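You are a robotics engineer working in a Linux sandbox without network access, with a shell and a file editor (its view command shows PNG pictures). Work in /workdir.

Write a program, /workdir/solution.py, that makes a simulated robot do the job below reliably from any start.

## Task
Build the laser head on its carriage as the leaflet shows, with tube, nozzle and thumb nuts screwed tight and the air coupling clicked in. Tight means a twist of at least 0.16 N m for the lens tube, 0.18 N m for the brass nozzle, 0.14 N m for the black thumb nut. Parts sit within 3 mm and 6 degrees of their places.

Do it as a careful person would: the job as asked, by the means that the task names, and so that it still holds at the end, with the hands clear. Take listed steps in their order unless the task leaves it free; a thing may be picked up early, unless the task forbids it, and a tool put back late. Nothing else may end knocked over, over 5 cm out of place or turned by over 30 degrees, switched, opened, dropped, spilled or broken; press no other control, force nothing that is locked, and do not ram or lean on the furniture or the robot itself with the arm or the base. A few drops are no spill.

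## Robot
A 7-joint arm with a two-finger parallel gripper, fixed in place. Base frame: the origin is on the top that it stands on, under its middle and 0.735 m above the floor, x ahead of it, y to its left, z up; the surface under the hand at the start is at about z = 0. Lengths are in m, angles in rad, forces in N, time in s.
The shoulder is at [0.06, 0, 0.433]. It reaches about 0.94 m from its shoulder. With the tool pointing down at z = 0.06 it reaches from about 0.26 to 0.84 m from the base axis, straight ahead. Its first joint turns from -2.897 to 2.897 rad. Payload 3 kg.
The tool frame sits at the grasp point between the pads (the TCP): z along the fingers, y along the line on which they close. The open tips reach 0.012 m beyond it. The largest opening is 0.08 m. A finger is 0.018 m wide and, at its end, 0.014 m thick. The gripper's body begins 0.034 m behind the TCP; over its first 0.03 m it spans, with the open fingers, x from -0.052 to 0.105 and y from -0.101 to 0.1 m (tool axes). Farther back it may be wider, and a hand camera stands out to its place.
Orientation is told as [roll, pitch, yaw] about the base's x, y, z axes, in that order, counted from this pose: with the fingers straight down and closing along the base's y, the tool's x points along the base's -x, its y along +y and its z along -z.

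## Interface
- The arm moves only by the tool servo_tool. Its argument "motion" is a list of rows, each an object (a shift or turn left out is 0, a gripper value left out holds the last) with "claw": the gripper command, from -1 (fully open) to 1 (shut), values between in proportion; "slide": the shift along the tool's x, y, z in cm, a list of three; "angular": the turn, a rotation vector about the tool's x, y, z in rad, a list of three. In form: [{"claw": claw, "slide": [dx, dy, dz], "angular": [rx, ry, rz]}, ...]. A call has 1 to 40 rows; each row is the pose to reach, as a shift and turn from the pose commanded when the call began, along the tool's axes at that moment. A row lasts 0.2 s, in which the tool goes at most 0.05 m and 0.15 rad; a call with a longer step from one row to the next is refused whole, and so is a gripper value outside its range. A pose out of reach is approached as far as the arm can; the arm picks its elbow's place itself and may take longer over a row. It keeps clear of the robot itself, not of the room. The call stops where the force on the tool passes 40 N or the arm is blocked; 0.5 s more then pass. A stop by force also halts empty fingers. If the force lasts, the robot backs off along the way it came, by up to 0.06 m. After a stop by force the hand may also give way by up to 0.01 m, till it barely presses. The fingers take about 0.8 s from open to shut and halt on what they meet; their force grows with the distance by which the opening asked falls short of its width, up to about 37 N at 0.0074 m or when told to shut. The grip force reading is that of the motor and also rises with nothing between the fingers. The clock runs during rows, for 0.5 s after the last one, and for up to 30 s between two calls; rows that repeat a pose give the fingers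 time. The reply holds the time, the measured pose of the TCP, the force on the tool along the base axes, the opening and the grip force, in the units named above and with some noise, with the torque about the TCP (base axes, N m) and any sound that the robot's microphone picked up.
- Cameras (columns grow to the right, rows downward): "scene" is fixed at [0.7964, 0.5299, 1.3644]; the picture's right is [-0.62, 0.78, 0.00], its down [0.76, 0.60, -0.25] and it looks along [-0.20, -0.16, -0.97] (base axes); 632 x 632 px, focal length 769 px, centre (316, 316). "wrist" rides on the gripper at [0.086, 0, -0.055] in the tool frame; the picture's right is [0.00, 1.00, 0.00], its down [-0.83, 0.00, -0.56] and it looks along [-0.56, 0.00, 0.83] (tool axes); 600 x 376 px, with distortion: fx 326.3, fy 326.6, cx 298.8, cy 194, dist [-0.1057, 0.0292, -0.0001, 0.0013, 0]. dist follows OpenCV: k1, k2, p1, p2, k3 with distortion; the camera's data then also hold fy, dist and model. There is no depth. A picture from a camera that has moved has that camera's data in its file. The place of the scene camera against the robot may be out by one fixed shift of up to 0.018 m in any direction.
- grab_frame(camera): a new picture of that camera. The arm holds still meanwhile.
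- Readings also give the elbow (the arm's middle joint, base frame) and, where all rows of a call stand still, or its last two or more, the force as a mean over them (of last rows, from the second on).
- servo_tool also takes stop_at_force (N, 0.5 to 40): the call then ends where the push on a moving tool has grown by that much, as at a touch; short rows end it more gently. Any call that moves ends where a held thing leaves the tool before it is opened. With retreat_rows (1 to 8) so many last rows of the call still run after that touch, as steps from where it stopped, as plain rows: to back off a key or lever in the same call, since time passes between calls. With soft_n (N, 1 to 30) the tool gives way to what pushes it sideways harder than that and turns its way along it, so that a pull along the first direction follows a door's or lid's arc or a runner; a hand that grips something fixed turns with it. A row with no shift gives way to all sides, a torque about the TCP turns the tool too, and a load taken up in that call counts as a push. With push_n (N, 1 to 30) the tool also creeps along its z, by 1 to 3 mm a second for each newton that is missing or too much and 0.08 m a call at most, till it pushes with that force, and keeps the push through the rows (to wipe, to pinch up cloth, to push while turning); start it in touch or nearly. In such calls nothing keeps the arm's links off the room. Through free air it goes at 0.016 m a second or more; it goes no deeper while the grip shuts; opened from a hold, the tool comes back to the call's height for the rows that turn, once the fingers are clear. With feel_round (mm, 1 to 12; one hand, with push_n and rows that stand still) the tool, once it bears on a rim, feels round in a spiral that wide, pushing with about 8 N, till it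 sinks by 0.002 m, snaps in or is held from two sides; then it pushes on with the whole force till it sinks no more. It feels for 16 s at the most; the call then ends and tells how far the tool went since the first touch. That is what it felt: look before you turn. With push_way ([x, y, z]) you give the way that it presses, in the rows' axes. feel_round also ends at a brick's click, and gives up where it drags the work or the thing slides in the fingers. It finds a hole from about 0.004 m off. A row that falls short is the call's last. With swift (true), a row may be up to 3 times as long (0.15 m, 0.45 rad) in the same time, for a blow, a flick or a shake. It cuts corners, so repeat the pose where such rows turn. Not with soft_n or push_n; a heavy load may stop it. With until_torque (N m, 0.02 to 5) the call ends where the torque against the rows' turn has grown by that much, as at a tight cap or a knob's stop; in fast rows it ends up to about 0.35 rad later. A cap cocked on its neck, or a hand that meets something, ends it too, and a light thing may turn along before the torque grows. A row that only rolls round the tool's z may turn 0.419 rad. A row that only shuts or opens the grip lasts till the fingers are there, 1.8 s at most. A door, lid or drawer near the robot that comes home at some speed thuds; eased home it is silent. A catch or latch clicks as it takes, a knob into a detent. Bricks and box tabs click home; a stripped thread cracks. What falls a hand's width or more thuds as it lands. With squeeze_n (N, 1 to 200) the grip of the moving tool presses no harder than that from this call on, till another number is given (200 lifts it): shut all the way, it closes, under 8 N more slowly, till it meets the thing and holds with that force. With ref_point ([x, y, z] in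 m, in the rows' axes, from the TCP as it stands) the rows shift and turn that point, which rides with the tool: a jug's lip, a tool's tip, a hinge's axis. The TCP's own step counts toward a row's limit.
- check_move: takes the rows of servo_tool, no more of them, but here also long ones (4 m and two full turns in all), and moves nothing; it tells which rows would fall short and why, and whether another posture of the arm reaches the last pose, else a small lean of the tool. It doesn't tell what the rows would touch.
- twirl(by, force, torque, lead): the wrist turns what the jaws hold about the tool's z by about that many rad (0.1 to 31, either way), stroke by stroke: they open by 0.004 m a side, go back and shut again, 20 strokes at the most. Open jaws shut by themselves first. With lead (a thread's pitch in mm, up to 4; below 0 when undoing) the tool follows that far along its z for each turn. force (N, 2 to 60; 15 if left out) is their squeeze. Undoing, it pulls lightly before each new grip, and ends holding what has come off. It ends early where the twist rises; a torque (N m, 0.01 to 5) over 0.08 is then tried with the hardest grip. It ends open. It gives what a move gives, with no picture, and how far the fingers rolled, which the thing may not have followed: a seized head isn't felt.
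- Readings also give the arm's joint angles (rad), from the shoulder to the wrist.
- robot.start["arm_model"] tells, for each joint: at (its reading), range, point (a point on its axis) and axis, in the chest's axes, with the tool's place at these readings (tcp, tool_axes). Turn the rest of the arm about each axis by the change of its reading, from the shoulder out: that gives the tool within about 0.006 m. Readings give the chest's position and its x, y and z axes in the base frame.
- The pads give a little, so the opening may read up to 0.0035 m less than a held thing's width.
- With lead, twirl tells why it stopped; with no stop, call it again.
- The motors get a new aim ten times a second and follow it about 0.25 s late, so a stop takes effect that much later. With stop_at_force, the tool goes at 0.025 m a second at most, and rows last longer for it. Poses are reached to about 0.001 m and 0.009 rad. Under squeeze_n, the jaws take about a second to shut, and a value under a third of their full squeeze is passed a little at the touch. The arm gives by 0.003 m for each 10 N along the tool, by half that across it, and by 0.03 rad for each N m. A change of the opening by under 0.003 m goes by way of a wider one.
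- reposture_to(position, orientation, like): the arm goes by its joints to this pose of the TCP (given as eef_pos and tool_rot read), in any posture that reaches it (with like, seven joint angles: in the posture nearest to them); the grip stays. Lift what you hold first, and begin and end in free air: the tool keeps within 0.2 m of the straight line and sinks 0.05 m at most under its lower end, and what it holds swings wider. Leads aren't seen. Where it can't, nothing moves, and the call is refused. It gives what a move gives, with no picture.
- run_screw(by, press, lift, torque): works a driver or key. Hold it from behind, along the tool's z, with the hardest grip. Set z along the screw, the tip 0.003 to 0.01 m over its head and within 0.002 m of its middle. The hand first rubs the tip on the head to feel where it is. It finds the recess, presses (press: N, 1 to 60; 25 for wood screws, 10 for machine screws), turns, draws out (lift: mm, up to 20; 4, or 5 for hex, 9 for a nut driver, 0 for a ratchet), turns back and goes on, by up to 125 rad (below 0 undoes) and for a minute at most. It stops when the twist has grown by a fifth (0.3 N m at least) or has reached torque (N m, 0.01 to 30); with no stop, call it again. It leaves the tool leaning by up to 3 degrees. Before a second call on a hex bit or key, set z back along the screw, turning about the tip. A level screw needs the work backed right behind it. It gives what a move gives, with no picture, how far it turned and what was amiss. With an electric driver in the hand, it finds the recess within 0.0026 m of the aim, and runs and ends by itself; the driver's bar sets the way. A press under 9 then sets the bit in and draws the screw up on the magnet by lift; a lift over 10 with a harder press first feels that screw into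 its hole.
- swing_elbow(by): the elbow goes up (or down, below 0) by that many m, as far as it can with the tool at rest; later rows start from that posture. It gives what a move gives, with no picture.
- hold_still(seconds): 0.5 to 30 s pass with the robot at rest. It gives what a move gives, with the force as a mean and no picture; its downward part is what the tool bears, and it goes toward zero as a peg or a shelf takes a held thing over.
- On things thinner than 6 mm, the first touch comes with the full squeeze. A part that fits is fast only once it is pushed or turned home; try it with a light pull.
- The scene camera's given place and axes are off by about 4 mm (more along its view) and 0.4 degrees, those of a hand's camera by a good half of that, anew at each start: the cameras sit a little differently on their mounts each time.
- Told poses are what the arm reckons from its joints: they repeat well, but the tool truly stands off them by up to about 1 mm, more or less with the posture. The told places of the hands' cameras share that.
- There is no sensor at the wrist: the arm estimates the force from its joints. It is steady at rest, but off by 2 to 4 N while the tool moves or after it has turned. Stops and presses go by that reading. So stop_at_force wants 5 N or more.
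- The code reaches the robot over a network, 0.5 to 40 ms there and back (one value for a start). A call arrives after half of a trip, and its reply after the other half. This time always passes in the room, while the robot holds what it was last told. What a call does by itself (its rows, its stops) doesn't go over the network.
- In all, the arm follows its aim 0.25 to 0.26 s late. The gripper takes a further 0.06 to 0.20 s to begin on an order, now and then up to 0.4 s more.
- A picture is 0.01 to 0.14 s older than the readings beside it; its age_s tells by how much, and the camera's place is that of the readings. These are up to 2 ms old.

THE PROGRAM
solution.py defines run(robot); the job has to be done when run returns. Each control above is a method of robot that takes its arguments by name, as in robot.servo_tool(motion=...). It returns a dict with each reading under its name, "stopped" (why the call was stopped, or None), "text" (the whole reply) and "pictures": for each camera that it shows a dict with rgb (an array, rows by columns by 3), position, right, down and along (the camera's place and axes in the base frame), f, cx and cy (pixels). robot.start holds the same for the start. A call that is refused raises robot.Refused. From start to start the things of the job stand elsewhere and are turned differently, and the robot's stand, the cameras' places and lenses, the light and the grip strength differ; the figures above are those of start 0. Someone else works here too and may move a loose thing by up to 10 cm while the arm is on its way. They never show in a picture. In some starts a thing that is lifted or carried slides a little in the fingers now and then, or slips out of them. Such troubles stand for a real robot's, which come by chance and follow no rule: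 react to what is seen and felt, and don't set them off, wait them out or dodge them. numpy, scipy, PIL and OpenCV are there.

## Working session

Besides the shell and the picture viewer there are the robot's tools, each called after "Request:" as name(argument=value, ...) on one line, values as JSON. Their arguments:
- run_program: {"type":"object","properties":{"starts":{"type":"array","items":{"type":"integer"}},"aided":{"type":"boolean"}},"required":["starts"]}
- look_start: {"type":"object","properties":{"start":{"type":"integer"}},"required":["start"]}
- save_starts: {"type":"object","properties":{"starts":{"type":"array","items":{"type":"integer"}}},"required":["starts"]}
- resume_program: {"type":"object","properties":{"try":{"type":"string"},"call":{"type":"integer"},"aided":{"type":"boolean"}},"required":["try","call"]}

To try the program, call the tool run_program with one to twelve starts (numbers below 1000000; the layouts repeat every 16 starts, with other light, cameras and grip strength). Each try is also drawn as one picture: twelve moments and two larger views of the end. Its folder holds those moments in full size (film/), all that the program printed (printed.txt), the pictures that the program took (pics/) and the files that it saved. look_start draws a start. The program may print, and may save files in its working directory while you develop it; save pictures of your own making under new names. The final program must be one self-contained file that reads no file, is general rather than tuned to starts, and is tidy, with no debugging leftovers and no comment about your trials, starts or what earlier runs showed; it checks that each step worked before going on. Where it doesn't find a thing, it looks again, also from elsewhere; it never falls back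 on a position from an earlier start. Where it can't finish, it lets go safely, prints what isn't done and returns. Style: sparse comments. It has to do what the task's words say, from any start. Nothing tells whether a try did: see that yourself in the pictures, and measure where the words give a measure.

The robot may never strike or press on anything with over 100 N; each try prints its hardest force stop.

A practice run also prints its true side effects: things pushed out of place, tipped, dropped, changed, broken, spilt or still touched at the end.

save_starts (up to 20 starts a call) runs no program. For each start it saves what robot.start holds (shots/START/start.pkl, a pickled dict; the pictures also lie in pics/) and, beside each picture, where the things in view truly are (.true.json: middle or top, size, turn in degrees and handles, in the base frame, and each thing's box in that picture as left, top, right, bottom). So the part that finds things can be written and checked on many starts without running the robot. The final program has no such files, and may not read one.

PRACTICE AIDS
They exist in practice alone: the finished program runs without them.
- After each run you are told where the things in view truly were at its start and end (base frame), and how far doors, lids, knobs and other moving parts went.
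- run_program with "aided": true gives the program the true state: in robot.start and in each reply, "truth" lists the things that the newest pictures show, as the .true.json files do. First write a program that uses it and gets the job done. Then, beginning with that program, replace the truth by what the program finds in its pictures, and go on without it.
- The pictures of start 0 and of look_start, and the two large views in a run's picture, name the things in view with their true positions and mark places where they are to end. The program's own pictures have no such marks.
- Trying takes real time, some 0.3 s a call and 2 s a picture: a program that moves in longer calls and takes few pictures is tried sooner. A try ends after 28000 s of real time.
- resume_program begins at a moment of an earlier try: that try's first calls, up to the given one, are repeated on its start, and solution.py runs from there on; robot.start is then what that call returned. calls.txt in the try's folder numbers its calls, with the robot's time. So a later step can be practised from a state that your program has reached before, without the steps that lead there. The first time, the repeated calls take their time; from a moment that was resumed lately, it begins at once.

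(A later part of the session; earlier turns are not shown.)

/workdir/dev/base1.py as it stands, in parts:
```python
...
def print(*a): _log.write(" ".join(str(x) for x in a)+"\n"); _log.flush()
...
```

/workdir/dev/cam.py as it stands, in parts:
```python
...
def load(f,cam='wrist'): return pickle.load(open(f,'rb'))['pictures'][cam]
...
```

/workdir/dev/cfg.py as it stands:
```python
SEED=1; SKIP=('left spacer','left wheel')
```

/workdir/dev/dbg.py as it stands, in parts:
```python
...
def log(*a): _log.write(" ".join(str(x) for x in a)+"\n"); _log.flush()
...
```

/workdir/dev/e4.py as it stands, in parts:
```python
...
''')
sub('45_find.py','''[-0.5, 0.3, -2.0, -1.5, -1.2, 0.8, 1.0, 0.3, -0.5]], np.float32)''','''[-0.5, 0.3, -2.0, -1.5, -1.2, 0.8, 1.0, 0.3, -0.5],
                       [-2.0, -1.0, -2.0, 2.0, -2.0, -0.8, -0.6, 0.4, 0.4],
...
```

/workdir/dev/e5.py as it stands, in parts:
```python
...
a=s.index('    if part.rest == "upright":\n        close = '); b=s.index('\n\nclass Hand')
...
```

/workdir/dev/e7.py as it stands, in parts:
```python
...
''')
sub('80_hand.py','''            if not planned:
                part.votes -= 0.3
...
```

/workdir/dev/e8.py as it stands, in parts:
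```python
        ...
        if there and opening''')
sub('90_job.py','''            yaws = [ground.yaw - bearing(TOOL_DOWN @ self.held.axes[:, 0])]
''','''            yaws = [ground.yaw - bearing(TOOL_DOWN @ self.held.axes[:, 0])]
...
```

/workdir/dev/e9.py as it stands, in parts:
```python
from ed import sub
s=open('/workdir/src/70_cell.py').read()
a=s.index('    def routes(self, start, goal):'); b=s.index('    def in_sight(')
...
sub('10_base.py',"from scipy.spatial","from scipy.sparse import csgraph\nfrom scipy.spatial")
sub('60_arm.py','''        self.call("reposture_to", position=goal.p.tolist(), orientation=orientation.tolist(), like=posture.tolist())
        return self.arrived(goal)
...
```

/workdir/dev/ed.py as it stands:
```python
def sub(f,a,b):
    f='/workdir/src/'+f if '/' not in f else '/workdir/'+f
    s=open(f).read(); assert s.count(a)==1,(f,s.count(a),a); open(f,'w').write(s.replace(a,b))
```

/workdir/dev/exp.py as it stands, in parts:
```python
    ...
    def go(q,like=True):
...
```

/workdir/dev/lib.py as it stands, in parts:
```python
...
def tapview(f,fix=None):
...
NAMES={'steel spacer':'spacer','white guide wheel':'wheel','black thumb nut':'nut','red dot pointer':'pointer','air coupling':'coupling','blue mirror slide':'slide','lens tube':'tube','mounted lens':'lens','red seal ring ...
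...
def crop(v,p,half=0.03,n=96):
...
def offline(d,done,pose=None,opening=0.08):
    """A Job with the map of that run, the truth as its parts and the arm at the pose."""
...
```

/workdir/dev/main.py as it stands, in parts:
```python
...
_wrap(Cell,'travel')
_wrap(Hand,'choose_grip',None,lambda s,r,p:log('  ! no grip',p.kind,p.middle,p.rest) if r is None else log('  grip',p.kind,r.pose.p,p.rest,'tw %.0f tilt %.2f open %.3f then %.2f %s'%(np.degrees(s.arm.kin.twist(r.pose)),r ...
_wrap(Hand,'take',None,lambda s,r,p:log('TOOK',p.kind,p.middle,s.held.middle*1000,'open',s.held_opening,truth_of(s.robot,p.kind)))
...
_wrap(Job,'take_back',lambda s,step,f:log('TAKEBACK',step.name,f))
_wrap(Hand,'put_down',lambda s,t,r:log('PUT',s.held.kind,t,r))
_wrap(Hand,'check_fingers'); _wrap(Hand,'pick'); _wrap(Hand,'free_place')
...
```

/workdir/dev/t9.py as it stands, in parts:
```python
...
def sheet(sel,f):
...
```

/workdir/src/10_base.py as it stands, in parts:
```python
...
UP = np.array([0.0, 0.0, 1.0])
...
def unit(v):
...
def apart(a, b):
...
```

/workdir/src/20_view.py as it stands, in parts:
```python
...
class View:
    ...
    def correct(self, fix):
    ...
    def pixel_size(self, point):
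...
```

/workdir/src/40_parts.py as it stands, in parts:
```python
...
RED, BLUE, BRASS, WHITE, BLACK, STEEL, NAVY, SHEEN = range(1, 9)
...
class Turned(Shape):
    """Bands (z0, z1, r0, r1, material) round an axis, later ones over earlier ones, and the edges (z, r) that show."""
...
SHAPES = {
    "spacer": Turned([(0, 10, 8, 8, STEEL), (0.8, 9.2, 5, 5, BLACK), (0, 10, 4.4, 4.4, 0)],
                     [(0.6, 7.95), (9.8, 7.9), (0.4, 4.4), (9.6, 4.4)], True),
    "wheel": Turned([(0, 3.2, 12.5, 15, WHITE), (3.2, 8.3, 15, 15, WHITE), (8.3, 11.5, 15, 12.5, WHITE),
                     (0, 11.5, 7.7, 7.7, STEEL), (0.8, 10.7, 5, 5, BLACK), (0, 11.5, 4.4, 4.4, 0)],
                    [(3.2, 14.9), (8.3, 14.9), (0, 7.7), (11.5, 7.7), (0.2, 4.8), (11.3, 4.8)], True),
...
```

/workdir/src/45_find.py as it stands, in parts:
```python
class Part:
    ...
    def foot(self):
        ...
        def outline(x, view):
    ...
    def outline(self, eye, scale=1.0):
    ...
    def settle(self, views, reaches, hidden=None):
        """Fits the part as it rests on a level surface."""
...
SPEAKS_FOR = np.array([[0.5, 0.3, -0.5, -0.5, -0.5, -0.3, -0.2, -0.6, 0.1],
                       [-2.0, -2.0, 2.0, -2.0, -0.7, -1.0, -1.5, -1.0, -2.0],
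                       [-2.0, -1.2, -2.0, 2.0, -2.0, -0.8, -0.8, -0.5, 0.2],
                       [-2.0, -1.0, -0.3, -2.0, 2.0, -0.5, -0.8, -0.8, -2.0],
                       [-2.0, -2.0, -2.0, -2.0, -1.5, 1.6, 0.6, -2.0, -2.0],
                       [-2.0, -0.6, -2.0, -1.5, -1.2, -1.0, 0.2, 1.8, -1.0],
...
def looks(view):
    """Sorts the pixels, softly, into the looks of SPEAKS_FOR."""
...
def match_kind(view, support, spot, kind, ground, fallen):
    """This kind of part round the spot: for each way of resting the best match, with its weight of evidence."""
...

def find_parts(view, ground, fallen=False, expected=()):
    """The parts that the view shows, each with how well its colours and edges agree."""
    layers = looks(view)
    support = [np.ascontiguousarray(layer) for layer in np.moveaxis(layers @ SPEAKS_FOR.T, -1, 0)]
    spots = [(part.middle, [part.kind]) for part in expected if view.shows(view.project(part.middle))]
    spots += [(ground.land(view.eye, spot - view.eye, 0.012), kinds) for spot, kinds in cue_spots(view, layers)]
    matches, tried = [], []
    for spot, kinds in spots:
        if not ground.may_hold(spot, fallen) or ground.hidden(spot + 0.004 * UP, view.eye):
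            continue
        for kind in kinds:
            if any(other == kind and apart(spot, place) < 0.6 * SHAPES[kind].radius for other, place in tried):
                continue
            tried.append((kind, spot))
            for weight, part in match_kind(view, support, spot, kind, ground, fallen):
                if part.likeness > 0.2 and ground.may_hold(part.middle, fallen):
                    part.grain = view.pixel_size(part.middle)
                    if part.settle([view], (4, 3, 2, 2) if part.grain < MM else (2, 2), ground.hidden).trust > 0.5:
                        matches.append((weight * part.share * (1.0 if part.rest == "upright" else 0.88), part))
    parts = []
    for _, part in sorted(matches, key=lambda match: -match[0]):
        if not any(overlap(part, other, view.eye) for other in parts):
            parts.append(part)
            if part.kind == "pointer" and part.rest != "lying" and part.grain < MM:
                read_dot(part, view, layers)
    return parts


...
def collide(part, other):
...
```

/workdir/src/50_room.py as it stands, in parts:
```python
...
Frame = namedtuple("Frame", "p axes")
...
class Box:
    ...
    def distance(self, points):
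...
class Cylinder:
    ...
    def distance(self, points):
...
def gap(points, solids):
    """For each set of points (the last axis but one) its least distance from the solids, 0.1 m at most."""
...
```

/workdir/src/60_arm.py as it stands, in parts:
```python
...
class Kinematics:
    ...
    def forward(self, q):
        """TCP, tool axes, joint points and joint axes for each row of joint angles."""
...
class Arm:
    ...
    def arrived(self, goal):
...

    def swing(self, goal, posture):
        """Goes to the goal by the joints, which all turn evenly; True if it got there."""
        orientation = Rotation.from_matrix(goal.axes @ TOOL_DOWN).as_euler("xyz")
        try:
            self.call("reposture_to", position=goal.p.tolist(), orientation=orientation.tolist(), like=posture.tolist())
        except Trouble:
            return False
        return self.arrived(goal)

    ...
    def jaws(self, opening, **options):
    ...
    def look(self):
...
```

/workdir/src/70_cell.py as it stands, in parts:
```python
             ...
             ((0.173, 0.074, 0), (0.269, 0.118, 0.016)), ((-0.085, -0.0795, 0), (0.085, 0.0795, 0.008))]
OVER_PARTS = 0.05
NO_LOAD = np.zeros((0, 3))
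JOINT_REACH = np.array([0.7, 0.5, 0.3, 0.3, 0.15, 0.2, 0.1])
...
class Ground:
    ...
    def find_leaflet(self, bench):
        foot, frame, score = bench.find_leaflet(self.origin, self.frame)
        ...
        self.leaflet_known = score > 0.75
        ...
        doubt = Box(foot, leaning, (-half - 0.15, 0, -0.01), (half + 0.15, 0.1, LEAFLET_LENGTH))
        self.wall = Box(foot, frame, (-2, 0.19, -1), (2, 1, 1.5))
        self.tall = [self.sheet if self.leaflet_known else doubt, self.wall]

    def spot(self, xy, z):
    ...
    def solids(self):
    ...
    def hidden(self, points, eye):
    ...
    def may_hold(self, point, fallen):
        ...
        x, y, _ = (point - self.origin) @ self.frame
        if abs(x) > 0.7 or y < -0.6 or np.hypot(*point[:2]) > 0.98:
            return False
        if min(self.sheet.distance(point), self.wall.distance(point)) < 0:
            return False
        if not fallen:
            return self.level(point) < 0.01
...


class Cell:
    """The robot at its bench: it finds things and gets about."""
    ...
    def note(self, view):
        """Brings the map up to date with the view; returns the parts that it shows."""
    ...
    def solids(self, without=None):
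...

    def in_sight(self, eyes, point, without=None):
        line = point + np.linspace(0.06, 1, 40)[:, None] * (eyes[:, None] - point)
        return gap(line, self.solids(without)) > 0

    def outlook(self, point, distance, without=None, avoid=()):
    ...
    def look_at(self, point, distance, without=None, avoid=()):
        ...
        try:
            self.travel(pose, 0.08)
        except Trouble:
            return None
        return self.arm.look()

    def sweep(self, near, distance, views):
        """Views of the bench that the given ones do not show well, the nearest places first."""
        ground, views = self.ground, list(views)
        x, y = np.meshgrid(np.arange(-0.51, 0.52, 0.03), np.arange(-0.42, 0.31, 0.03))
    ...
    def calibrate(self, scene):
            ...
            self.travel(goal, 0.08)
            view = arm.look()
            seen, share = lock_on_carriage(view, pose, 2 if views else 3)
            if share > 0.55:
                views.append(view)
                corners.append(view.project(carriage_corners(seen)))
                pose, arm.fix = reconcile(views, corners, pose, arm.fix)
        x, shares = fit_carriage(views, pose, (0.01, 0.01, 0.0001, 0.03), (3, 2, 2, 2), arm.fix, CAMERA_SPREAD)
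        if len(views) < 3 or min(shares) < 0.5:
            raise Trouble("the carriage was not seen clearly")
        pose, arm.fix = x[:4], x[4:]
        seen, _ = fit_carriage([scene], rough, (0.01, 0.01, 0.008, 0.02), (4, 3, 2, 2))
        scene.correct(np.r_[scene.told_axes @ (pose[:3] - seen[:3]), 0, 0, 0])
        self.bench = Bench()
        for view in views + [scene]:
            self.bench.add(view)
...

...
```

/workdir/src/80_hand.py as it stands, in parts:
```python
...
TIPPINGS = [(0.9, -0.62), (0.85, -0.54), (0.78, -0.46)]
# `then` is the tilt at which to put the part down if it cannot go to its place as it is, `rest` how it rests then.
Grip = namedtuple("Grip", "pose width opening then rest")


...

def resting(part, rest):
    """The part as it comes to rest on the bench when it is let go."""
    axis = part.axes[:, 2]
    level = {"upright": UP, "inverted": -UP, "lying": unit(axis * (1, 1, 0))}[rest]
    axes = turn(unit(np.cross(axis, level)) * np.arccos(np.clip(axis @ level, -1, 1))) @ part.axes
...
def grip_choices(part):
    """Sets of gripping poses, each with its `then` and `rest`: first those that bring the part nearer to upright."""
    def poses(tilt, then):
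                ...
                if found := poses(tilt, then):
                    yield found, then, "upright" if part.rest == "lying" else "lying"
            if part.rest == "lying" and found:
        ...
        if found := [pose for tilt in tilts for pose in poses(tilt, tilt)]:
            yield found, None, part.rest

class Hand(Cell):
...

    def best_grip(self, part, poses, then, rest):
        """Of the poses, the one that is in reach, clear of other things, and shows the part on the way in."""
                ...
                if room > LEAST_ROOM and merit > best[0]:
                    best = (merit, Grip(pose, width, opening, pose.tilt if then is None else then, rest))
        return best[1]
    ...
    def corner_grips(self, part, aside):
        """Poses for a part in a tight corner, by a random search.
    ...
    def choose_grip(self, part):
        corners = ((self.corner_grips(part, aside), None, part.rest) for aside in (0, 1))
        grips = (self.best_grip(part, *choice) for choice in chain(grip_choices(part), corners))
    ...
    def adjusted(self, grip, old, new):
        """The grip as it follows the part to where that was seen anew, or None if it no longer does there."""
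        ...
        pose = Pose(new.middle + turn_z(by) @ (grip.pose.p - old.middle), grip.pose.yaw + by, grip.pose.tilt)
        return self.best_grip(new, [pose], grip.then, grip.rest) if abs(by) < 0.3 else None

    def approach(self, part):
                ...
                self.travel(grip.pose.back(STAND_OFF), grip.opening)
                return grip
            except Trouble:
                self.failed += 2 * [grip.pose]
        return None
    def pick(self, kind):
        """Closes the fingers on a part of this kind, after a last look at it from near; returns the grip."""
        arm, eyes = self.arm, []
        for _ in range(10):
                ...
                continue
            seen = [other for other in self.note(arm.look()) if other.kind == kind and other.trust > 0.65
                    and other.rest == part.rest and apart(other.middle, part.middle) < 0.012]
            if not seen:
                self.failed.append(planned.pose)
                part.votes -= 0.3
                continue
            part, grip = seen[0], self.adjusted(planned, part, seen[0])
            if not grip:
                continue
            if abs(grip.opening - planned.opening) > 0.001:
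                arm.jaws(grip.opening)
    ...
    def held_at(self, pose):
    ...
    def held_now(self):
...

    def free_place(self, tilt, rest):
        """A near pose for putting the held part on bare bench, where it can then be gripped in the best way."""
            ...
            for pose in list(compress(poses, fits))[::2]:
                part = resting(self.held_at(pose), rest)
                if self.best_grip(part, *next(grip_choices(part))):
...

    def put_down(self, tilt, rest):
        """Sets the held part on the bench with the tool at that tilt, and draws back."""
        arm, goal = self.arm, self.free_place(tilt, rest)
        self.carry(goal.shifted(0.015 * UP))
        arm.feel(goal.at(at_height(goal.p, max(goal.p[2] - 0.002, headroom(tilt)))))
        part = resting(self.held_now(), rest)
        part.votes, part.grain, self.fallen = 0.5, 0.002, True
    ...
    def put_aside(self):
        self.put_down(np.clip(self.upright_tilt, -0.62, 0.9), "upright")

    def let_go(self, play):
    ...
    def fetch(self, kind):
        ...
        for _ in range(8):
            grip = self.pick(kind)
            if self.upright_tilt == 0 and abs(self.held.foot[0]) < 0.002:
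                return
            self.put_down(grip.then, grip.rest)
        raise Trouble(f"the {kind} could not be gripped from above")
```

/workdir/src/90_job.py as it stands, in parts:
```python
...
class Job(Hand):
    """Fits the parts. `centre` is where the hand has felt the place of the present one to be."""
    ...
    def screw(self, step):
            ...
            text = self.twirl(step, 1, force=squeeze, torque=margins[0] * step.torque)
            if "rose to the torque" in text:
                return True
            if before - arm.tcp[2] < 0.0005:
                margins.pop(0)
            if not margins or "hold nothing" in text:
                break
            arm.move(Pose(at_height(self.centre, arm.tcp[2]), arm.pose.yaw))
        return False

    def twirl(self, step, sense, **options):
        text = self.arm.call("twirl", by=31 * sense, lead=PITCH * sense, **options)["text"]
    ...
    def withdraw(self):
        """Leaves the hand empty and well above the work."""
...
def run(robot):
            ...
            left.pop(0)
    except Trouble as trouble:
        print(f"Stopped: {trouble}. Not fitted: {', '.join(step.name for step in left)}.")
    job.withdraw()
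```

```bash
cd /workdir && grep -l "twirl.*passed its limit" runs/*/log.txt; awk '/^STEP right thumb/,/^END/' runs/025_start53/log.txt | grep -E "^(STEP|TOOK|PUT|  !|  grip|  saw|IN|FAST|FOOT|HOLD|  #[0-9]+ pic)" | sed -E 's/(spacer|wheel|coupling|pointer|slide|tube|lens|ring|nozzle)(\/[a-z]+)?\([^)]*\)//g; s/ +/ /g; s/picture wrist right thumb nut//' | cut -c1-160 | tr '\n' '|' | cut -c1-5000
```

```text
runs/025_start54/log.txt
STEP right thumb nut call 162| #165 | saw | #167 | saw | #169 | saw nut(0.447 0.347 t0.83 v0.28) | grip nut [0.4471 0.347 0.028 ] upright tw -36 tilt 0.00 open 0.036 then 0.00 upright| #172 | saw | #175 | saw nut(0.447 0.344 t1.12 v0.55) | grip nut [0.4479 0.3443 0.0283] upright tw 145 tilt 0.00 open 0.036 then 0.00 upright| #178 | saw | #181 | saw nut(0.449 0.344 t0.76 v0.16)| grip nut [0.4485 0.3444 0.0284] upright tw 146 tilt 0.00 open 0.036 then 0.00 upright| #184 | saw | #187 | saw nut/inverted(0.447 0.344 t0.58 v0.03) nut(0.555 0.509 t0.53 v-0.02)| #189 | saw nut(0.325 0.211 t0.57 v0.02) | #191 | saw | #193 | saw nut/inverted(0.447 0.342 t0.62 v0.10) | #195 | saw | #197 | saw | #200 | saw | #203 | saw | #207 | saw | #210 | saw | #218 | saw | #226 | saw | #228 | saw nut(-0.211 0.171 t0.64 v0.09) nut/inverted(0.235 0.282 t0.66 v0.11) nut/inverted(-0.207 0.210 t0.57 v0.02) | #231 | saw | #234 | saw nut(0.448 0.346 t0.82 v0.27) nut/inverted(0.282 0.202 t0.59 v0.04) | grip nut [0.4468 0.3462 0.028 ] upright tw -37 tilt 0.00 open 0.036 then 0.00 upright| #237 | saw | #240 | saw nut(0.447 0.344 t1.12 v0.54) | ! no grip nut [0.4471 0.3442 0.0145] upright| #243 | saw nut(0.446 0.344 t0.84 v0.53)| ! no grip nut [0.4471 0.3442 0.0145] upright| #245 | saw nut/inverted(0.447 0.345 t0.89 v0.34)| ! no grip nut [0.4471 0.3451 0.0145] inverted| ! pick Trouble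 the nut could not be picked up| #247 | saw nut(0.449 0.344 t0.90 v0.35) | ! no grip nut [0.4486 0.3439 0.0145] upright| #249 | saw nut(0.447 0.343 t0.73 v0.24)| ! no grip nut [0.4472 0.3431 0.0145] upright| #251 | saw | #253 | saw nut(0.449 0.344 t0.74 v0.19)| ! no grip nut [0.449 0.3439 0.0145] upright| ! pick Trouble the nut could not be picked up| #255 | saw | #257 | saw nut(0.446 0.346 t0.99 v0.44) | ! no grip nut [0.4463 0.346 0.0145] upright| #260 | saw nut(0.448 0.344 t0.80 v0.38)| ! no grip nut [0.4482 0.3439 0.0145] upright| #262 | saw nut/inverted(0.447 0.345 t0.92 v0.37)| ! no grip nut [0.4472 0.3451 0.0145] inverted| ! pick Trouble the nut could not be picked up| #264 | saw nut/inverted(0.447 0.345 t0.86 v0.39)| ! no grip nut [0.4471 0.3446 0.0145] inverted| #266 | saw nut(0.447 0.343 t0.68 v0.13)| ! no grip nut [0.4471 0.3432 0.0145] upright| #268 | saw | #270 | saw nut(0.449 0.344 t0.73 v0.18) | ! no grip nut [0.4491 0.3442 0.0145] upright| ! pick Trouble the nut could not be picked up| #272 | saw nut(0.556 0.509 t0.50 v-0.05)| #274 | saw nut(0.446 0.346 t0.99 v0.44) nut(0.311 0.215 t0.53 v-0.02)| grip nut [0.4449 0.3711 0.0256] upright tw -40 tilt 0.12 open 0.080 then 0.12 upright| #276 | saw | grip nut [0.4449 0.3711 0.0256] upright tw -40 tilt 0.12 open 0.080 then 0.12 upright| #278 | saw | #280 | saw nut(0.447 0.345 t0.93 v0.22) | ! no grip nut [0.4469 0.345 0.0145] upright| #283 | saw nut(0.446 0.344 t0.90 v0.26) | grip nut [0.4462 0.3443 0.0265] upright tw -40 tilt 0.11 open 0.030 then 0.11 upright| #287 | saw nut(0.471 0.355 t0.50 v-0.05)| #290 | saw nut(0.447 0.345 t1.05 v0.46) | grip nut [0.446 0.3697 0.0249] upright tw 139 tilt -0.10 open 0.080 then -0.10 upright| #292 | saw | #294 | saw nut(0.448 0.344 t0.61 v-0.08) nut(0.555 0.509 t0.53 v-0.02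)| #296 | saw | #298 | saw | #300 | saw | #302 | saw | #304 | saw | #307 | saw | #310 | saw | #317 | saw | #324 | saw | #326 | saw | #334 | saw | #341 | saw | #343 | saw nut/inverted(-0.112 0.257 t0.64 v0.09) nut/inverted(-0.155 0.090 t0.60 v0.05) | #345 | saw nut/inverted(0.448 0.345 t0.93 v0.38) | ! no grip nut [0.448 0.345 0.0145] inverted| #347 | saw nut(0.449 0.344 t0.65 v0.10)| #350 | saw nut(0.448 0.344 t0.64 v0.18)| ! no grip nut [0.4483 0.344 0.0145] upright| ! pick Trouble the nut could not be picked up| #352 | saw nut(0.449 0.344 t0.56 v-0.11) nut(0.555 0.507 t0.52 v-0.03) | #354 | saw | #356 | saw nut(0.447 0.345 t0.68 v0.13) | grip nut [0.4449 0.3704 0.0248] upright tw 142 tilt -0.12 open 0.080 then -0.12 upright| #358 | saw | #360 | saw nut(0.555 0.509 t0.52 v-0.03)| #362 | saw nut(0.325 0.211 t0.57 v0.02) | #365 | saw | #367 | saw nut(0.448 0.341 t0.58 v0.03) | #369 | saw | #371 | saw | #374 | saw | #377 | saw | #380 | saw nut(0.447 0.347 t0.88 v0.36) | ! no grip nut [0.4474 0.3471 0.0145] upright| #382 | saw nut(0.449 0.344 t0.89 v0.40)| ! no grip nut [0.4485 0.3443 0.0145] upright| #384 | saw nut/inverted(0.447 0.345 t0.92 v0.37)| ! no grip nut [0.4472 0.3453 0.0145] inverted| ! pick Trouble the nut could not be picked up| #386 | saw nut/inverted(0.447 0.345 t0.88 v0.40) | ! no grip nut [0.4474 0.3446 0.0145] inverted| #388 | saw nut(0.447 0.343 t0.58 v0.03)| #390 | saw nut(0.447 0.344 t0.69 v0.17)| ! no grip nut [0.4474 0.3435 0.0145] upright| #392 | saw | #394 | saw nut(0.449 0.344 t0.71 v0.16)| ! no grip nut [0.4492 0.3444 0.0145] upright| ! pick Trouble the nut could not be picked up| #396 | saw | #398 | saw nut(0.446 0.346 t0.99 v0.44) nut(0.312 0.215 t0.55 v0.00)| ! no grip nut [0.4463 0.3459 0.0145] upright| #401 | saw nut(0.448 0.344 t0.93 v0.52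)| ! no grip nut [0.4483 0.344
```

```bash
cd /workdir/dev && cat > t36.py <<'EOF'
from lib import *
d='/workdir/runs/025_start53'
cal=pickle.load(open(d+'/cal.pkl','rb'))
job=offline('runs/025_start53',5); job.fallen=True
crops=[]
for n in (169,172,175,178,181,184,187,234,237,240,243,245,276,287,292,358):
    v=tapview(d+'/g%04d.pkl'%n); v.correct(cal['fix'])
    c=np.array([0.447,0.344,0.0145])
    tr=[t['centre'] for t in v.g['truth'] if NAMES.get(t['name'])=='nut']
    layers=looks(v); support=[np.ascontiguousarray(l) for l in np.moveaxis(layers@SPEAKS_FOR.T,-1,0)]
    out=[]
    for w,p in match_kind(v,support,c,'nut',job.ground,True):
        p.grain=v.pixel_size(p.middle); p.settle([v],(4,3,2,2),job.ground.hidden)
        out.append('%s w%.0f l%.2f s%.2f t%.2f d%.1f'%(p.rest[:3],w*1e6,p.likeness,p.share,p.trust,1000*apart(p.middle,c)))
    print(n,tr[-1:], 'el %.0f'%np.degrees(np.arcsin(unit(v.eye-c)[2])),'hid',job.ground.hidden(c+0.004*UP,v.eye),' | '.join(out))
    crops.append(crop(v,c,0.04,240))
im=np.vstack([np.hstack(crops[i:i+4]) for i in range(0,len(crops),4)])
cv2.imwrite('../v/a.png',np.clip((im/255.)**0.6*255,0,255).astype(np.uint8)[...,::-1])
print((c-job.ground.origin)@job.ground.frame)
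EOF
python3 t36.py
```

```text
169 [[0.332, 0.28, 0.062]] el 56 hid False upr w782 l0.79 s0.53 t0.85 d3.0 | inv w776 l0.79 s0.43 t0.76 d0.6 | lyi w672 l0.74 s0.41 t0.71 d2.2
172 [[0.332, 0.28, 0.062]] el 55 hid True upr w338 l0.34 s0.12 t0.26 d26.7 | lyi w350 l0.39 s0.15 t0.32 d31.5
175 [[0.332, 0.28, 0.062]] el 83 hid False upr w700 l0.75 s0.82 t1.13 d0.1 | inv w694 l0.76 s0.58 t0.90 d0.7
178 [[0.332, 0.28, 0.062]] el 55 hid False upr w364 l0.36 s0.15 t0.28 d6.9 | inv w348 l0.36 s0.17 t0.30 d7.9 | lyi w431 l0.50 s0.28 t0.48 d3.3
181 [[0.332, 0.28, 0.062]] el 63 hid False upr w559 l0.56 s0.50 t0.71 d1.9 | inv w564 l0.57 s0.35 t0.57 d0.5 | lyi w592 l0.69 s0.23 t0.51 d3.6
184 [[0.332, 0.28, 0.062]] el 55 hid False upr w326 l0.32 s0.31 t0.43 d1.8 | inv w330 l0.34 s0.17 t0.29 d3.2 | lyi w423 l0.49 s0.29 t0.50 d3.4
187 [[0.332, 0.28, 0.062]] el 64 hid False upr w567 l0.57 s0.27 t0.49 d2.1 | inv w572 l0.58 s0.21 t0.43 d3.8 | lyi w587 l0.68 s0.24 t0.52 d3.7
234 [[0.332, 0.28, 0.062]] el 59 hid False upr w772 l0.77 s0.52 t0.84 d2.4 | inv w760 l0.77 s0.39 t0.71 d0.4 | lyi w652 l0.74 s0.35 t0.66 d1.3
237 [[0.332, 0.28, 0.062]] el 55 hid True upr w324 l0.32 s0.15 t0.28 d27.0 | inv w260 l0.27 s0.19 t0.29 d26.8 | lyi w341 l0.38 s0.12 t0.28 d31.6
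240 [[0.332, 0.28, 0.062]] el 83 hid False upr w706 l0.76 s0.82 t1.14 d0.2 | inv w700 l0.77 s0.59 t0.91 d0.8
243 [[0.332, 0.28, 0.062]] el 73 hid False upr w652 l0.66 s0.58 t0.86 d1.0 | inv w639 l0.67 s0.37 t0.66 d0.6 | lyi w589 l0.74 s0.19 t0.51 d3.4
245 [[0.332, 0.28, 0.062]] el 56 hid False upr w566 l0.56 s0.42 t0.66 d2.1 | inv w519 l0.53 s0.68 t0.90 d1.1
276 [[0.332, 0.28, 0.062]] el 59 hid True upr w405 l0.40 s0.23 t0.40 d27.0 | inv w401 l0.41 s0.06 t0.21 d21.8 | lyi w417 l0.47 s0.24 t0.45 d29.2
287 [[0.332, 0.28, 0.062]] el 60 hid True upr w467 l0.46 s0.19 t0.40 d21.6 | inv w438 l0.45 s0.09 t0.26 d23.4 | lyi w492 l0.56 s0.16 t0.41 d24.4
292 [[0.332, 0.28, 0.062]] el 48 hid False upr w450 l0.46 s0.05 t0.23 d18.9 | inv w377 l0.39 s0.02 t0.17 d18.3 | lyi w359 l0.39 s0.11 t0.26 d11.1
358 [[0.332, 0.28, 0.062]] el 48 hid False upr w481 l0.50 s0.04 t0.24 d20.2 | inv w384 l0.40 s0.04 t0.19 d18.6 | lyi w407 l0.43 s0.13 t0.30 d13.8
[0.0785 0.0303 0.0145]
```

View /workdir/v/a.png

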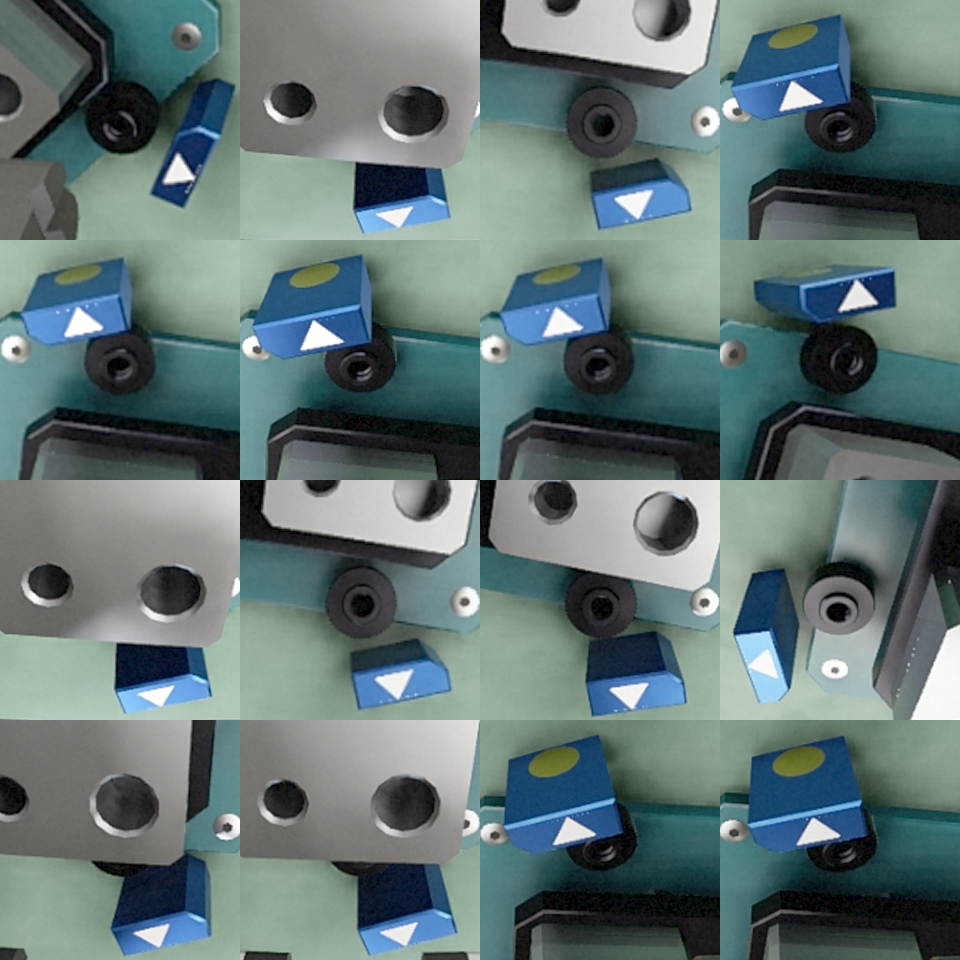

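```bash
cd /workdir && awk '/^STEP left thumb/,/^STEP right thumb/' runs/025_start53/log.txt | grep -E "^(STEP|TOOK|PUT|  !|IN|FAST)" | cut -c1-220; python3 - <<'EOF'
import pickle,glob
prev=None
for f in sorted(glob.glob('/workdir/runs/025_start53/g*.pkl'))[:75]:
    g=pickle.load(open(f,'rb')); t=[(x['centre'],x['tilt']) for x in g['truth'] or [] if x['name']=='black thumb nut']
    if t and t!=prev: print(f[-8:-4],t); prev=t
EOF
grep -h "truly, at" -r runs/025_start53/*.txt | head -2 | cut -c1-100; ls runs/025_start53 | grep -v pkl
```

```text
STEP left thumb nut call 117
TOOK nut [0.4935 0.3096 0.0065] [ 0.0608 -0.      7.9002] open 0.0228 [('nut', [0.494, 0.309, 0.007], 1, -108.0), ('nut', [0.688, 0.358, 0.007], 0, 144.0)]
  ! LET FALL nut -0.6
  ! check_fingers Dropped the nut left the fingers
TOOK nut [0.6865 0.3577 0.0065] [-0.0376 -0.      8.7   ] open 0.0233 [('nut', [0.449, 0.344, 0.015], 180, -159.0), ('nut', [0.687, 0.357, 0.007], 0, 144.0)]
IN left thumb nut [  0.1   0.2 -61.9] 0.062
FAST left thumb nut True
STEP right thumb nut call 162
0002 [([0.535, 0.342, 0.007], 0), ([0.688, 0.358, 0.007], 0)]
0127 [([0.495, 0.31, 0.007], 0), ([0.688, 0.358, 0.007], 0)]
0141 [([0.449, 0.344, 0.015], 180), ([0.688, 0.358, 0.007], 0)]
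0147 [([0.449, 0.344, 0.015], 180), ([0.331, 0.28, 0.089], 0)]
0165 [([0.449, 0.344, 0.015], 180), ([0.332, 0.28, 0.062], 0)]
calls.txt
film
film.png
log.txt
pics
printed.txt
solution.py
```

```bash
cd /workdir && cp -r src bak/src_1830 && cd dev && cat > /tmp/e1.py <<'EOF'
from ed import sub
sub('70_cell.py','''        self.wall = Box(foot, frame, (-2, 0.19, -1), (2, 1, 1.5))
        self.tall = [self.sheet if self.leaflet_known else doubt, self.wall]
''','''        self.tall = [self.sheet if self.leaflet_known else doubt, Box(self.origin, self.frame, *WALL)]
''')
sub('70_cell.py','''OVER_PARTS = 0.05
''','''WALL = ((-2, 0.365, -1), (2, 1, 1.5))
OVER_PARTS = 0.05
''')
sub('70_cell.py','''        if abs(x) > 0.7 or y < -0.6 or np.hypot(*point[:2]) > 0.98:
            return False
        if min(self.sheet.distance(point), self.wall.distance(point)) < 0:
            return False
''','''        if abs(x) > 0.63 or not -0.45 < y < WALL[0][1] or np.hypot(*point[:2]) > 0.98 or self.sheet.distance(point) < 0:
            return False
''')
sub('70_cell.py','''    def in_sight(self, eyes, point, without=None):
        line = point + np.linspace(0.06, 1, 40)[:, None] * (eyes[:, None] - point)
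        return gap(line, self.solids(without)) > 0
''','''    def in_sight(self, eyes, points, without=None):
        lines = points[..., None, :] + np.linspace(0.06, 1, 40)[:, None] * (eyes - points)[:, None]
        return gap(lines, self.solids(without)) > 0
''')
sub('60_arm.py','''    def swing(self, goal, posture):
        """Goes to the goal by the joints, which all turn evenly; True if it got there."""
''','''    def swing(self, goal, posture, halvings=2):
        """Goes to the goal by the joints, which all turn evenly, in halves if need be; True if it got there."""
''')
sub('60_arm.py','''        except Trouble:
            return False
        return self.arrived(goal)
''','''        except Trouble:
            halfway = (posture + self.state["joint angles"]) / 2
            tcp, axes, _, _ = self.kin.forward(halfway[None])
            legs = ((Frame(tcp[0], axes[0]), halfway), (goal, posture))
            return halvings > 0 and all(self.swing(*leg, halvings - 1) for leg in legs)
        return self.arrived(goal)
''')
sub('45_find.py','''                        matches.append((weight * part.share * (1.0 if part.rest == "upright" else 0.88), part))
''','''                        matches.append((weight * part.share * odds(part, view.eye, expected), part))
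''')
sub('45_find.py','''def find_parts(view''','''def odds(part, eye, expected):
    """How likely this way of resting is. From straight above, a thumb nut is taken to rest as it did before."""
    if part.kind == "nut" and unit(eye - part.middle)[2] > 0.9:
        if any((old.kind, old.rest) == (part.kind, part.rest) and collide(part, old) for old in expected):
            return 1.4
    return 1.0 if part.rest == "upright" else 0.88


def find_parts(view''')
# rest follows from how the part is held
sub('80_hand.py','''# `then` is the tilt at which to put the part down if it cannot go to its place as it is, `rest` how it rests then.
Grip = namedtuple("Grip", "pose width opening then rest")
''','''# `then` is the tilt at which to put the part down if it cannot go to its place as it is.
Grip = namedtuple("Grip", "pose width opening then")
''')
sub('80_hand.py','''def resting(part, rest):
    """The part as it comes to rest on the bench when it is let go."""
    axis = part.axes[:, 2]
''','''def resting(part):
    """The part as it comes to rest on the bench when it is let go."""
    axis = part.axes[:, 2]
    rest = "upright" if axis[2] > 0.7 else "inverted" if axis[2] < -0.7 else "lying"
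''')
sub('80_hand.py','''each with its `then` and `rest`: first''','''each with its `then`: first''')
sub('80_hand.py','''yield found, then, "upright" if part.rest == "lying" else "lying"''','''yield found, then''')
sub('80_hand.py','''yield found, None, part.rest''','''yield found, None''')
sub('80_hand.py','''def best_grip(self, part, poses, then, rest):''','''def best_grip(self, part, poses, then):''')
sub('80_hand.py','''pose.tilt if then is None else then, rest))''','''pose.tilt if then is None else then))''')
sub('80_hand.py','''((self.corner_grips(part, aside), None, part.rest) for''','''((self.corner_grips(part, aside), None) for''')
sub('80_hand.py','''[pose], grip.then, grip.rest) if''','''[pose], grip.then) if''')
sub('80_hand.py','''def free_place(self, tilt, rest):''','''def free_place(self, tilt):''')
sub('80_hand.py','''resting(self.held_at(pose), rest)''','''resting(self.held_at(pose))''')
sub('80_hand.py','''def put_down(self, tilt, rest):''','''def put_down(self, tilt):''')
sub('80_hand.py','''self.free_place(tilt, rest)''','''self.free_place(tilt)''')
sub('80_hand.py','''resting(self.held_now(), rest)''','''resting(self.held_now())''')
sub('80_hand.py','''-0.62, 0.9), "upright")''','''-0.62, 0.9))''')
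sub('80_hand.py','''            grip = self.pick(kind)
            if self.upright_tilt == 0 and abs(self.held.foot[0]) < 0.002:
                return
            self.put_down(grip.then, grip.rest)
''','''            grip, seen = self.pick(kind)
            if seen and self.upright_tilt == 0 and abs(self.held.foot[0]) < 0.002:
                return
            self.put_down(grip.then)
''')
sub('80_hand.py','''        """Closes the fingers on a part of this kind, after a last look at it from near; returns the grip."""
''','''        """Closes the fingers on a part of this kind; returns the grip, and whether a last look from near showed it."""
''')
sub('80_hand.py','''            seen = [other for other in self.note(arm.look()) if other.kind == kind and other.trust > 0.65
                    and other.rest == part.rest and apart(other.middle, part.middle) < 0.012]
            if not seen:
                self.failed.append(planned.pose)
                part.votes -= 0.3
                continue
            part, grip = seen[0], self.adjusted(planned, part, seen[0])
            if not grip:
                continue
''','''            view = arm.look()
            there = [other for other in self.note(view) if other.trust > 0.65 and collide(other, part)]
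            seen = [other for other in there if (other.kind, other.rest) == (kind, part.rest)]
            covered = not there and self.in_sight(view.eye, part.outline(view.eye), part).mean() < 0.85
            if seen:
                part, grip = seen[0], self.adjusted(planned, part, seen[0])
            elif covered and part.trust > 0.8:
                grip = planned
            else:
                self.failed.append(planned.pose)
                part.votes, grip = part.votes - 0.3, None
            if not grip:
                continue
''')
sub('80_hand.py','''                return grip
            self.failed.append(grip.pose)
''','''                return grip, bool(seen)
            self.failed.append(grip.pose)
            part.votes -= 0.0 if seen else 0.6
''')
sub('90_job.py','''            if before - arm.tcp[2] < 0.0005:
''','''            if arm.opening < self.held_opening:
                arm.jaws(self.held_opening + 0.008)
                break
            if before - arm.tcp[2] < 0.0005:
''')
EOF
PYTHONPATH=. python3 /tmp/e1.py && grep -h "twirl" ../runs/02[0-5]*/log.txt | sed -E 's/.* o ([0-9.]+) .*q \[[^]]*\] (.*)/\1 \2/' | sed -E 's/[0-9]+\.[0-9]+ rad/X rad/g; s/[0-9]+ strokes?/N strokes/; s/-?[0-9]+\.[0-9]+ (m|N m|mm)/X/g' | awk '{o=$1; $1=""; k=sprintf("%.3f",o) substr($0,1,230); n[k]++} END{for(k in n) print n[k],k}' | sort -rn | head -20
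```

```text
11 0.036 ['fingers rolled: 15.708', 'strokes: 6']
5 0.045 ['fingers rolled: 20.595', 'strokes: 7']
5 0.037 ['fingers rolled: 15.708', 'strokes: 6']
4 0.037 ['fingers rolled: 20.769', 'strokes: 7']
4 0.036 ['fingers rolled: 20.595', 'strokes: 7']
3 0.053 ['fingers rolled: 20.595', 'strokes: 7']
3 0.036 ['stops so far: 1, the hardest at 40 N', 'fingers rolled: 15.708', 'strokes: 6']
3 0.036 ['fingers rolled: 15.533', 'strokes: 6']
2 0.054 ['fingers rolled: 20.595', 'strokes: 7']
2 0.052 ['fingers rolled: 5.009', 'strokes: 4', 'stopped: the twist at the wrist rose to the torque asked for']
2 0.044 ['fingers rolled: 4.538', 'strokes: 4', 'stopped: the twist at the wrist rose to the torque asked for']
2 0.036 ['stops so far: 1, the hardest at 40 N', 'fingers rolled: 20.769', 'strokes: 7']
2 0.036 ['fingers rolled: 20.944', 'strokes: 7']
1 0.054 ['stops so far: 6, the hardest at 52 N', 'fingers rolled: 4.992', 'strokes: 4', 'stopped: the twist at the wrist rose to the torque asked for']
1 0.054 ['stops so far: 6, the hardest at 52 N', 'fingers rolled: 20.595', 'strokes: 7']
1 0.054 ['fingers rolled: 6.789', 'strokes: 5', 'stopped: the twist at the wrist rose to the torque asked for']
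1 0.054 ['fingers rolled: 4.992', 'strokes: 4', 'stopped: the twist at the wrist rose to the torque asked for']
1 0.053 ['stops so far: 1', 'fingers rolled: 5.445', 'strokes: 4', 'stopped: the twist at the wrist rose to the torque asked for']
1 0.053 ['stops so far: 1', 'fingers rolled: 19.199', 'strokes: 7']
1 0.053 ['fingers rolled: 6.981', 'strokes: 6', 'stopped: the twist at the wrist rose to the torque asked for']
```

```bash
cd /workdir/dev && cat > /tmp/e1.py <<'EOF'
from ed import sub
sub('90_job.py','''            if "rose to the torque" in text:
                return True
            if arm.opening < self.held_opening:
                arm.jaws(self.held_opening + 0.008)
                break
            if before - arm.tcp[2] < 0.0005:
                margins.pop(0)
            if not margins or "hold nothing" in text:
                break
''','''            lost = "hold nothing" in text or arm.opening < self.held_opening - 0.004
            if arm.opening < self.held_opening + 0.004:
                self.let_go(0.008)
            if "rose to the torque" in text:
                return not lost
            if before - arm.tcp[2] < 0.0005:
                margins.pop(0)
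            if lost or not margins:
                break
''')
sub('80_hand.py','''if other.trust > 0.65 and collide(other, part)]''','''if other.trust > 0.65 and apart(other.middle, part.middle) < 0.012]''')
sub('80_hand.py','''            view = arm.look()
            there = [other for other in self.note(view) if other.trust''','''            view = arm.look()
            found = self.note(view)
            there = [other for other in found if other.trust''')
EOF
PYTHONPATH=. python3 /tmp/e1.py; sed -i "s/open %.3f then %.2f %s'%(np.degrees(s.arm.kin.twist(r.pose)),r.pose.tilt,r.opening,r.then,r.rest)/open %.3f then %.2f'%(np.degrees(s.arm.kin.twist(r.pose)),r.pose.tilt,r.opening,r.then)/; s/lambda s,t,r:log('PUT',s.held.kind,t,r)/lambda s,t:log('PUT',s.held.kind,t)/" main.py; grep -n "\.wall\|\.rest)" ../src/*.py | head; awk 'length>120{print FILENAME":"FNR}' ../src/*.py; sed -n '/def pick/,/def close_on/p' ../src/80_hand.py; python3 evnear.py nut
```

```text
../src/45_find.py:20:        part = Part(self.kind, middle, axes, rest or self.rest)
../src/45_find.py:206:        if any((old.kind, old.rest) == (part.kind, part.rest) and collide(part, old) for old in expected):
../src/70_cell.py:116:            same = [part for part in fresh if (part.kind, part.rest) == (old.kind, old.rest)
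../src/80_hand.py:242:            seen = [other for other in there if (other.kind, other.rest) == (kind, part.rest)]
    def pick(self, kind):
        """Closes the fingers on a part of this kind; returns the grip, and whether a last look from near showed it."""
        arm, eyes = self.arm, []
        for _ in range(10):
            part = self.locate(kind)
            planned = self.approach(part)
            if not planned:
                part.votes -= 0.3
                view = len(eyes) < 2 and self.look_at(part.middle, 0.16, part, eyes)
                if not view:
                    break
                eyes.append(view.eye)
                self.note(view)
                continue
            view = arm.look()
            found = self.note(view)
            there = [other for other in found if other.trust > 0.65 and apart(other.middle, part.middle) < 0.012]
            seen = [other for other in there if (other.kind, other.rest) == (kind, part.rest)]
            covered = not there and self.in_sight(view.eye, part.outline(view.eye), part).mean() < 0.85
            if seen:
                part, grip = seen[0], self.adjusted(planned, part, seen[0])
            elif covered and part.trust > 0.8:
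                grip = planned
            else:
                self.failed.append(planned.pose)
                part.votes, grip = part.votes - 0.3, None
            if not grip:
                continue
            if abs(grip.opening - planned.opening) > 0.001:
                arm.jaws(grip.opening)
            if arm.move(grip.pose.back(0.04), 0.01) and self.close_on(part, grip.pose, grip.width):
                return grip, bool(seen)
            self.failed.append(grip.pose)
            part.votes -= 0.0 if seen else 0.6
            arm.jaws(grip.opening)
            arm.move(grip.pose.back(STAND_OFF))
        raise Trouble(f"the {kind} could not be picked up")

    def close_on(self, part, pose, width):
nut 48 trust med 1.15 worst [(0.51, 0.57, 0.27, '021_start21/g0099.pkl'), (0.96, 0.73, 0.64, '016_start17/g0104.pkl')] err max 3.9
```

```bash
cd /workdir/dev && cat > evall.py <<'EOF'
from lib import *
from multiprocessing import Pool
if sys.argv[1]=='sheen':
    SHAPES['nut']=Turned([(0, 4, 7, 7, BLACK), (3.8, 13, 12, 12, SHEEN), (0, 1, 6.5, 6.5, SHEEN), (0, 13, 3.7, 3.7, 0)], [(3.8, 11.8), (13, 11.85), (0, 6.9)])
G={}
def one(f):
    d=os.path.dirname(f); cv2.setNumThreads(1)
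    if d not in G: G[d]=offline(d[9:],0)
    job=G[d]; v=tapview(f,job.arm.fix)
    if v.g['cam']!='wrist' or not v.g['truth']: return []
    T=[t for t in v.g['truth'] if t['name'] in NAMES]
    out=[]; found=find_parts(v,job.ground,'025' in d)
    for p in found:
        t=min(T,key=lambda t:apart(t['centre'],p.middle),default=None)
        ok=t is not None and apart(t['centre'],p.middle)<0.012 and NAMES[t['name']]==p.kind
        out.append((p.kind,ok,ok and p.rest=={0:'upright',1:'lying',2:'inverted'}[round(t['tilt']/90)],round(float(p.trust),2),f[14:],NAMES[t['name']] if t and apart(t['centre'],p.middle)<0.015 else '',t['centre'][2] if t else 0))
    return out
fs=sorted(glob.glob('/workdir/runs/02[345]_*/g*.pkl'))[::2]
with Pool(2) as P: R=[r for x in P.map(one,fs,8) for r in x]
print(len(fs))
for k in ('nut','spacer','tube','coupling'):
    good=[r[3] for r in R if r[0]==k and r[1]]; bad=[r for r in R if r[0]==k and not r[1] and r[3]>0.67]
    print(k,len(good),'med',np.median(good),'>.67',sum(g>0.67 for g in good),'wrong rest',sum(r[0]==k and r[1] and not r[2] for r in R),'false',len(bad),sorted([(r[3],r[5]) for r in bad])[::-1][:8])
EOF
time python3 evall.py old; python3 evall.py sheen
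```

```text
319
nut 130 med 1.05 >.67 116 wrong rest 24 false 8 [(0.79, ''), (0.75, ''), (0.74, ''), (0.7, 'tube'), (0.7, ''), (0.7, ''), (0.69, ''), (0.69, '')]
spacer 53 med 1.04 >.67 48 wrong rest 2 false 13 [(0.87, ''), (0.83, ''), (0.83, ''), (0.82, ''), (0.79, ''), (0.77, ''), (0.76, ''), (0.75, '')]
tube 69 med 1.03 >.67 57 wrong rest 2 false 4 [(0.93, 'lens'), (0.78, ''), (0.72, ''), (0.7, '')]
coupling 61 med 1.1 >.67 57 wrong rest 0 false 0 []
Still running in the background as job /tmp/bash_jobs.1000/9e78aa7dbdbc (pid 8059).
real	6m20.200s
user	12m9.476s
sys	0m2.425s
```

```bash
tail -5 /tmp/bash_jobs.1000/9e78aa7dbdbc/stdout
```

```text
319
nut 131 med 1.04 >.67 116 wrong rest 25 false 13 [(0.98, ''), (0.87, ''), (0.82, ''), (0.77, ''), (0.76, ''), (0.76, ''), (0.74, ''), (0.71, '')]
spacer 53 med 1.04 >.67 48 wrong rest 2 false 13 [(0.87, ''), (0.83, ''), (0.83, ''), (0.82, ''), (0.79, ''), (0.77, ''), (0.76, ''), (0.75, '')]
tube 69 med 1.03 >.67 57 wrong rest 2 false 4 [(0.93, 'lens'), (0.78, ''), (0.72, ''), (0.7, '')]
coupling 61 med 1.1 >.67 57 wrong rest 0 false 0 []
```

```bash
cd /workdir/dev && cat > /tmp/e1.py <<'EOF'
from ed import sub
sub('90_job.py','''    except Trouble as trouble:
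        print(f"Stopped: {trouble}. Not fitted: {', '.join(step.name for step in left)}.")
    job.withdraw()
''','''    except Exception as trouble:
        print(f"Stopped: {trouble}. Not fitted: {', '.join(step.name for step in left)}.")
    with suppress(Trouble):
        job.withdraw()
''')
EOF
PYTHONPATH=. python3 /tmp/e1.py; cat >> main.py <<'EOF'
def _tb(f):
    def g(*a,**k):
        try: return f(*a,**k)
        except Trouble: raise
        except Exception:
            import traceback; log('  ! EXC',traceback.format_exc()); raise
    return g
Job.install=_tb(Job.install); Cell.survey=_tb(Cell.survey)
EOF
cd .. && dev/build.sh dev/dbg.py dev/main.py dev/cfg.py dev/droptest.py
```

```text
2077 solution.py
```

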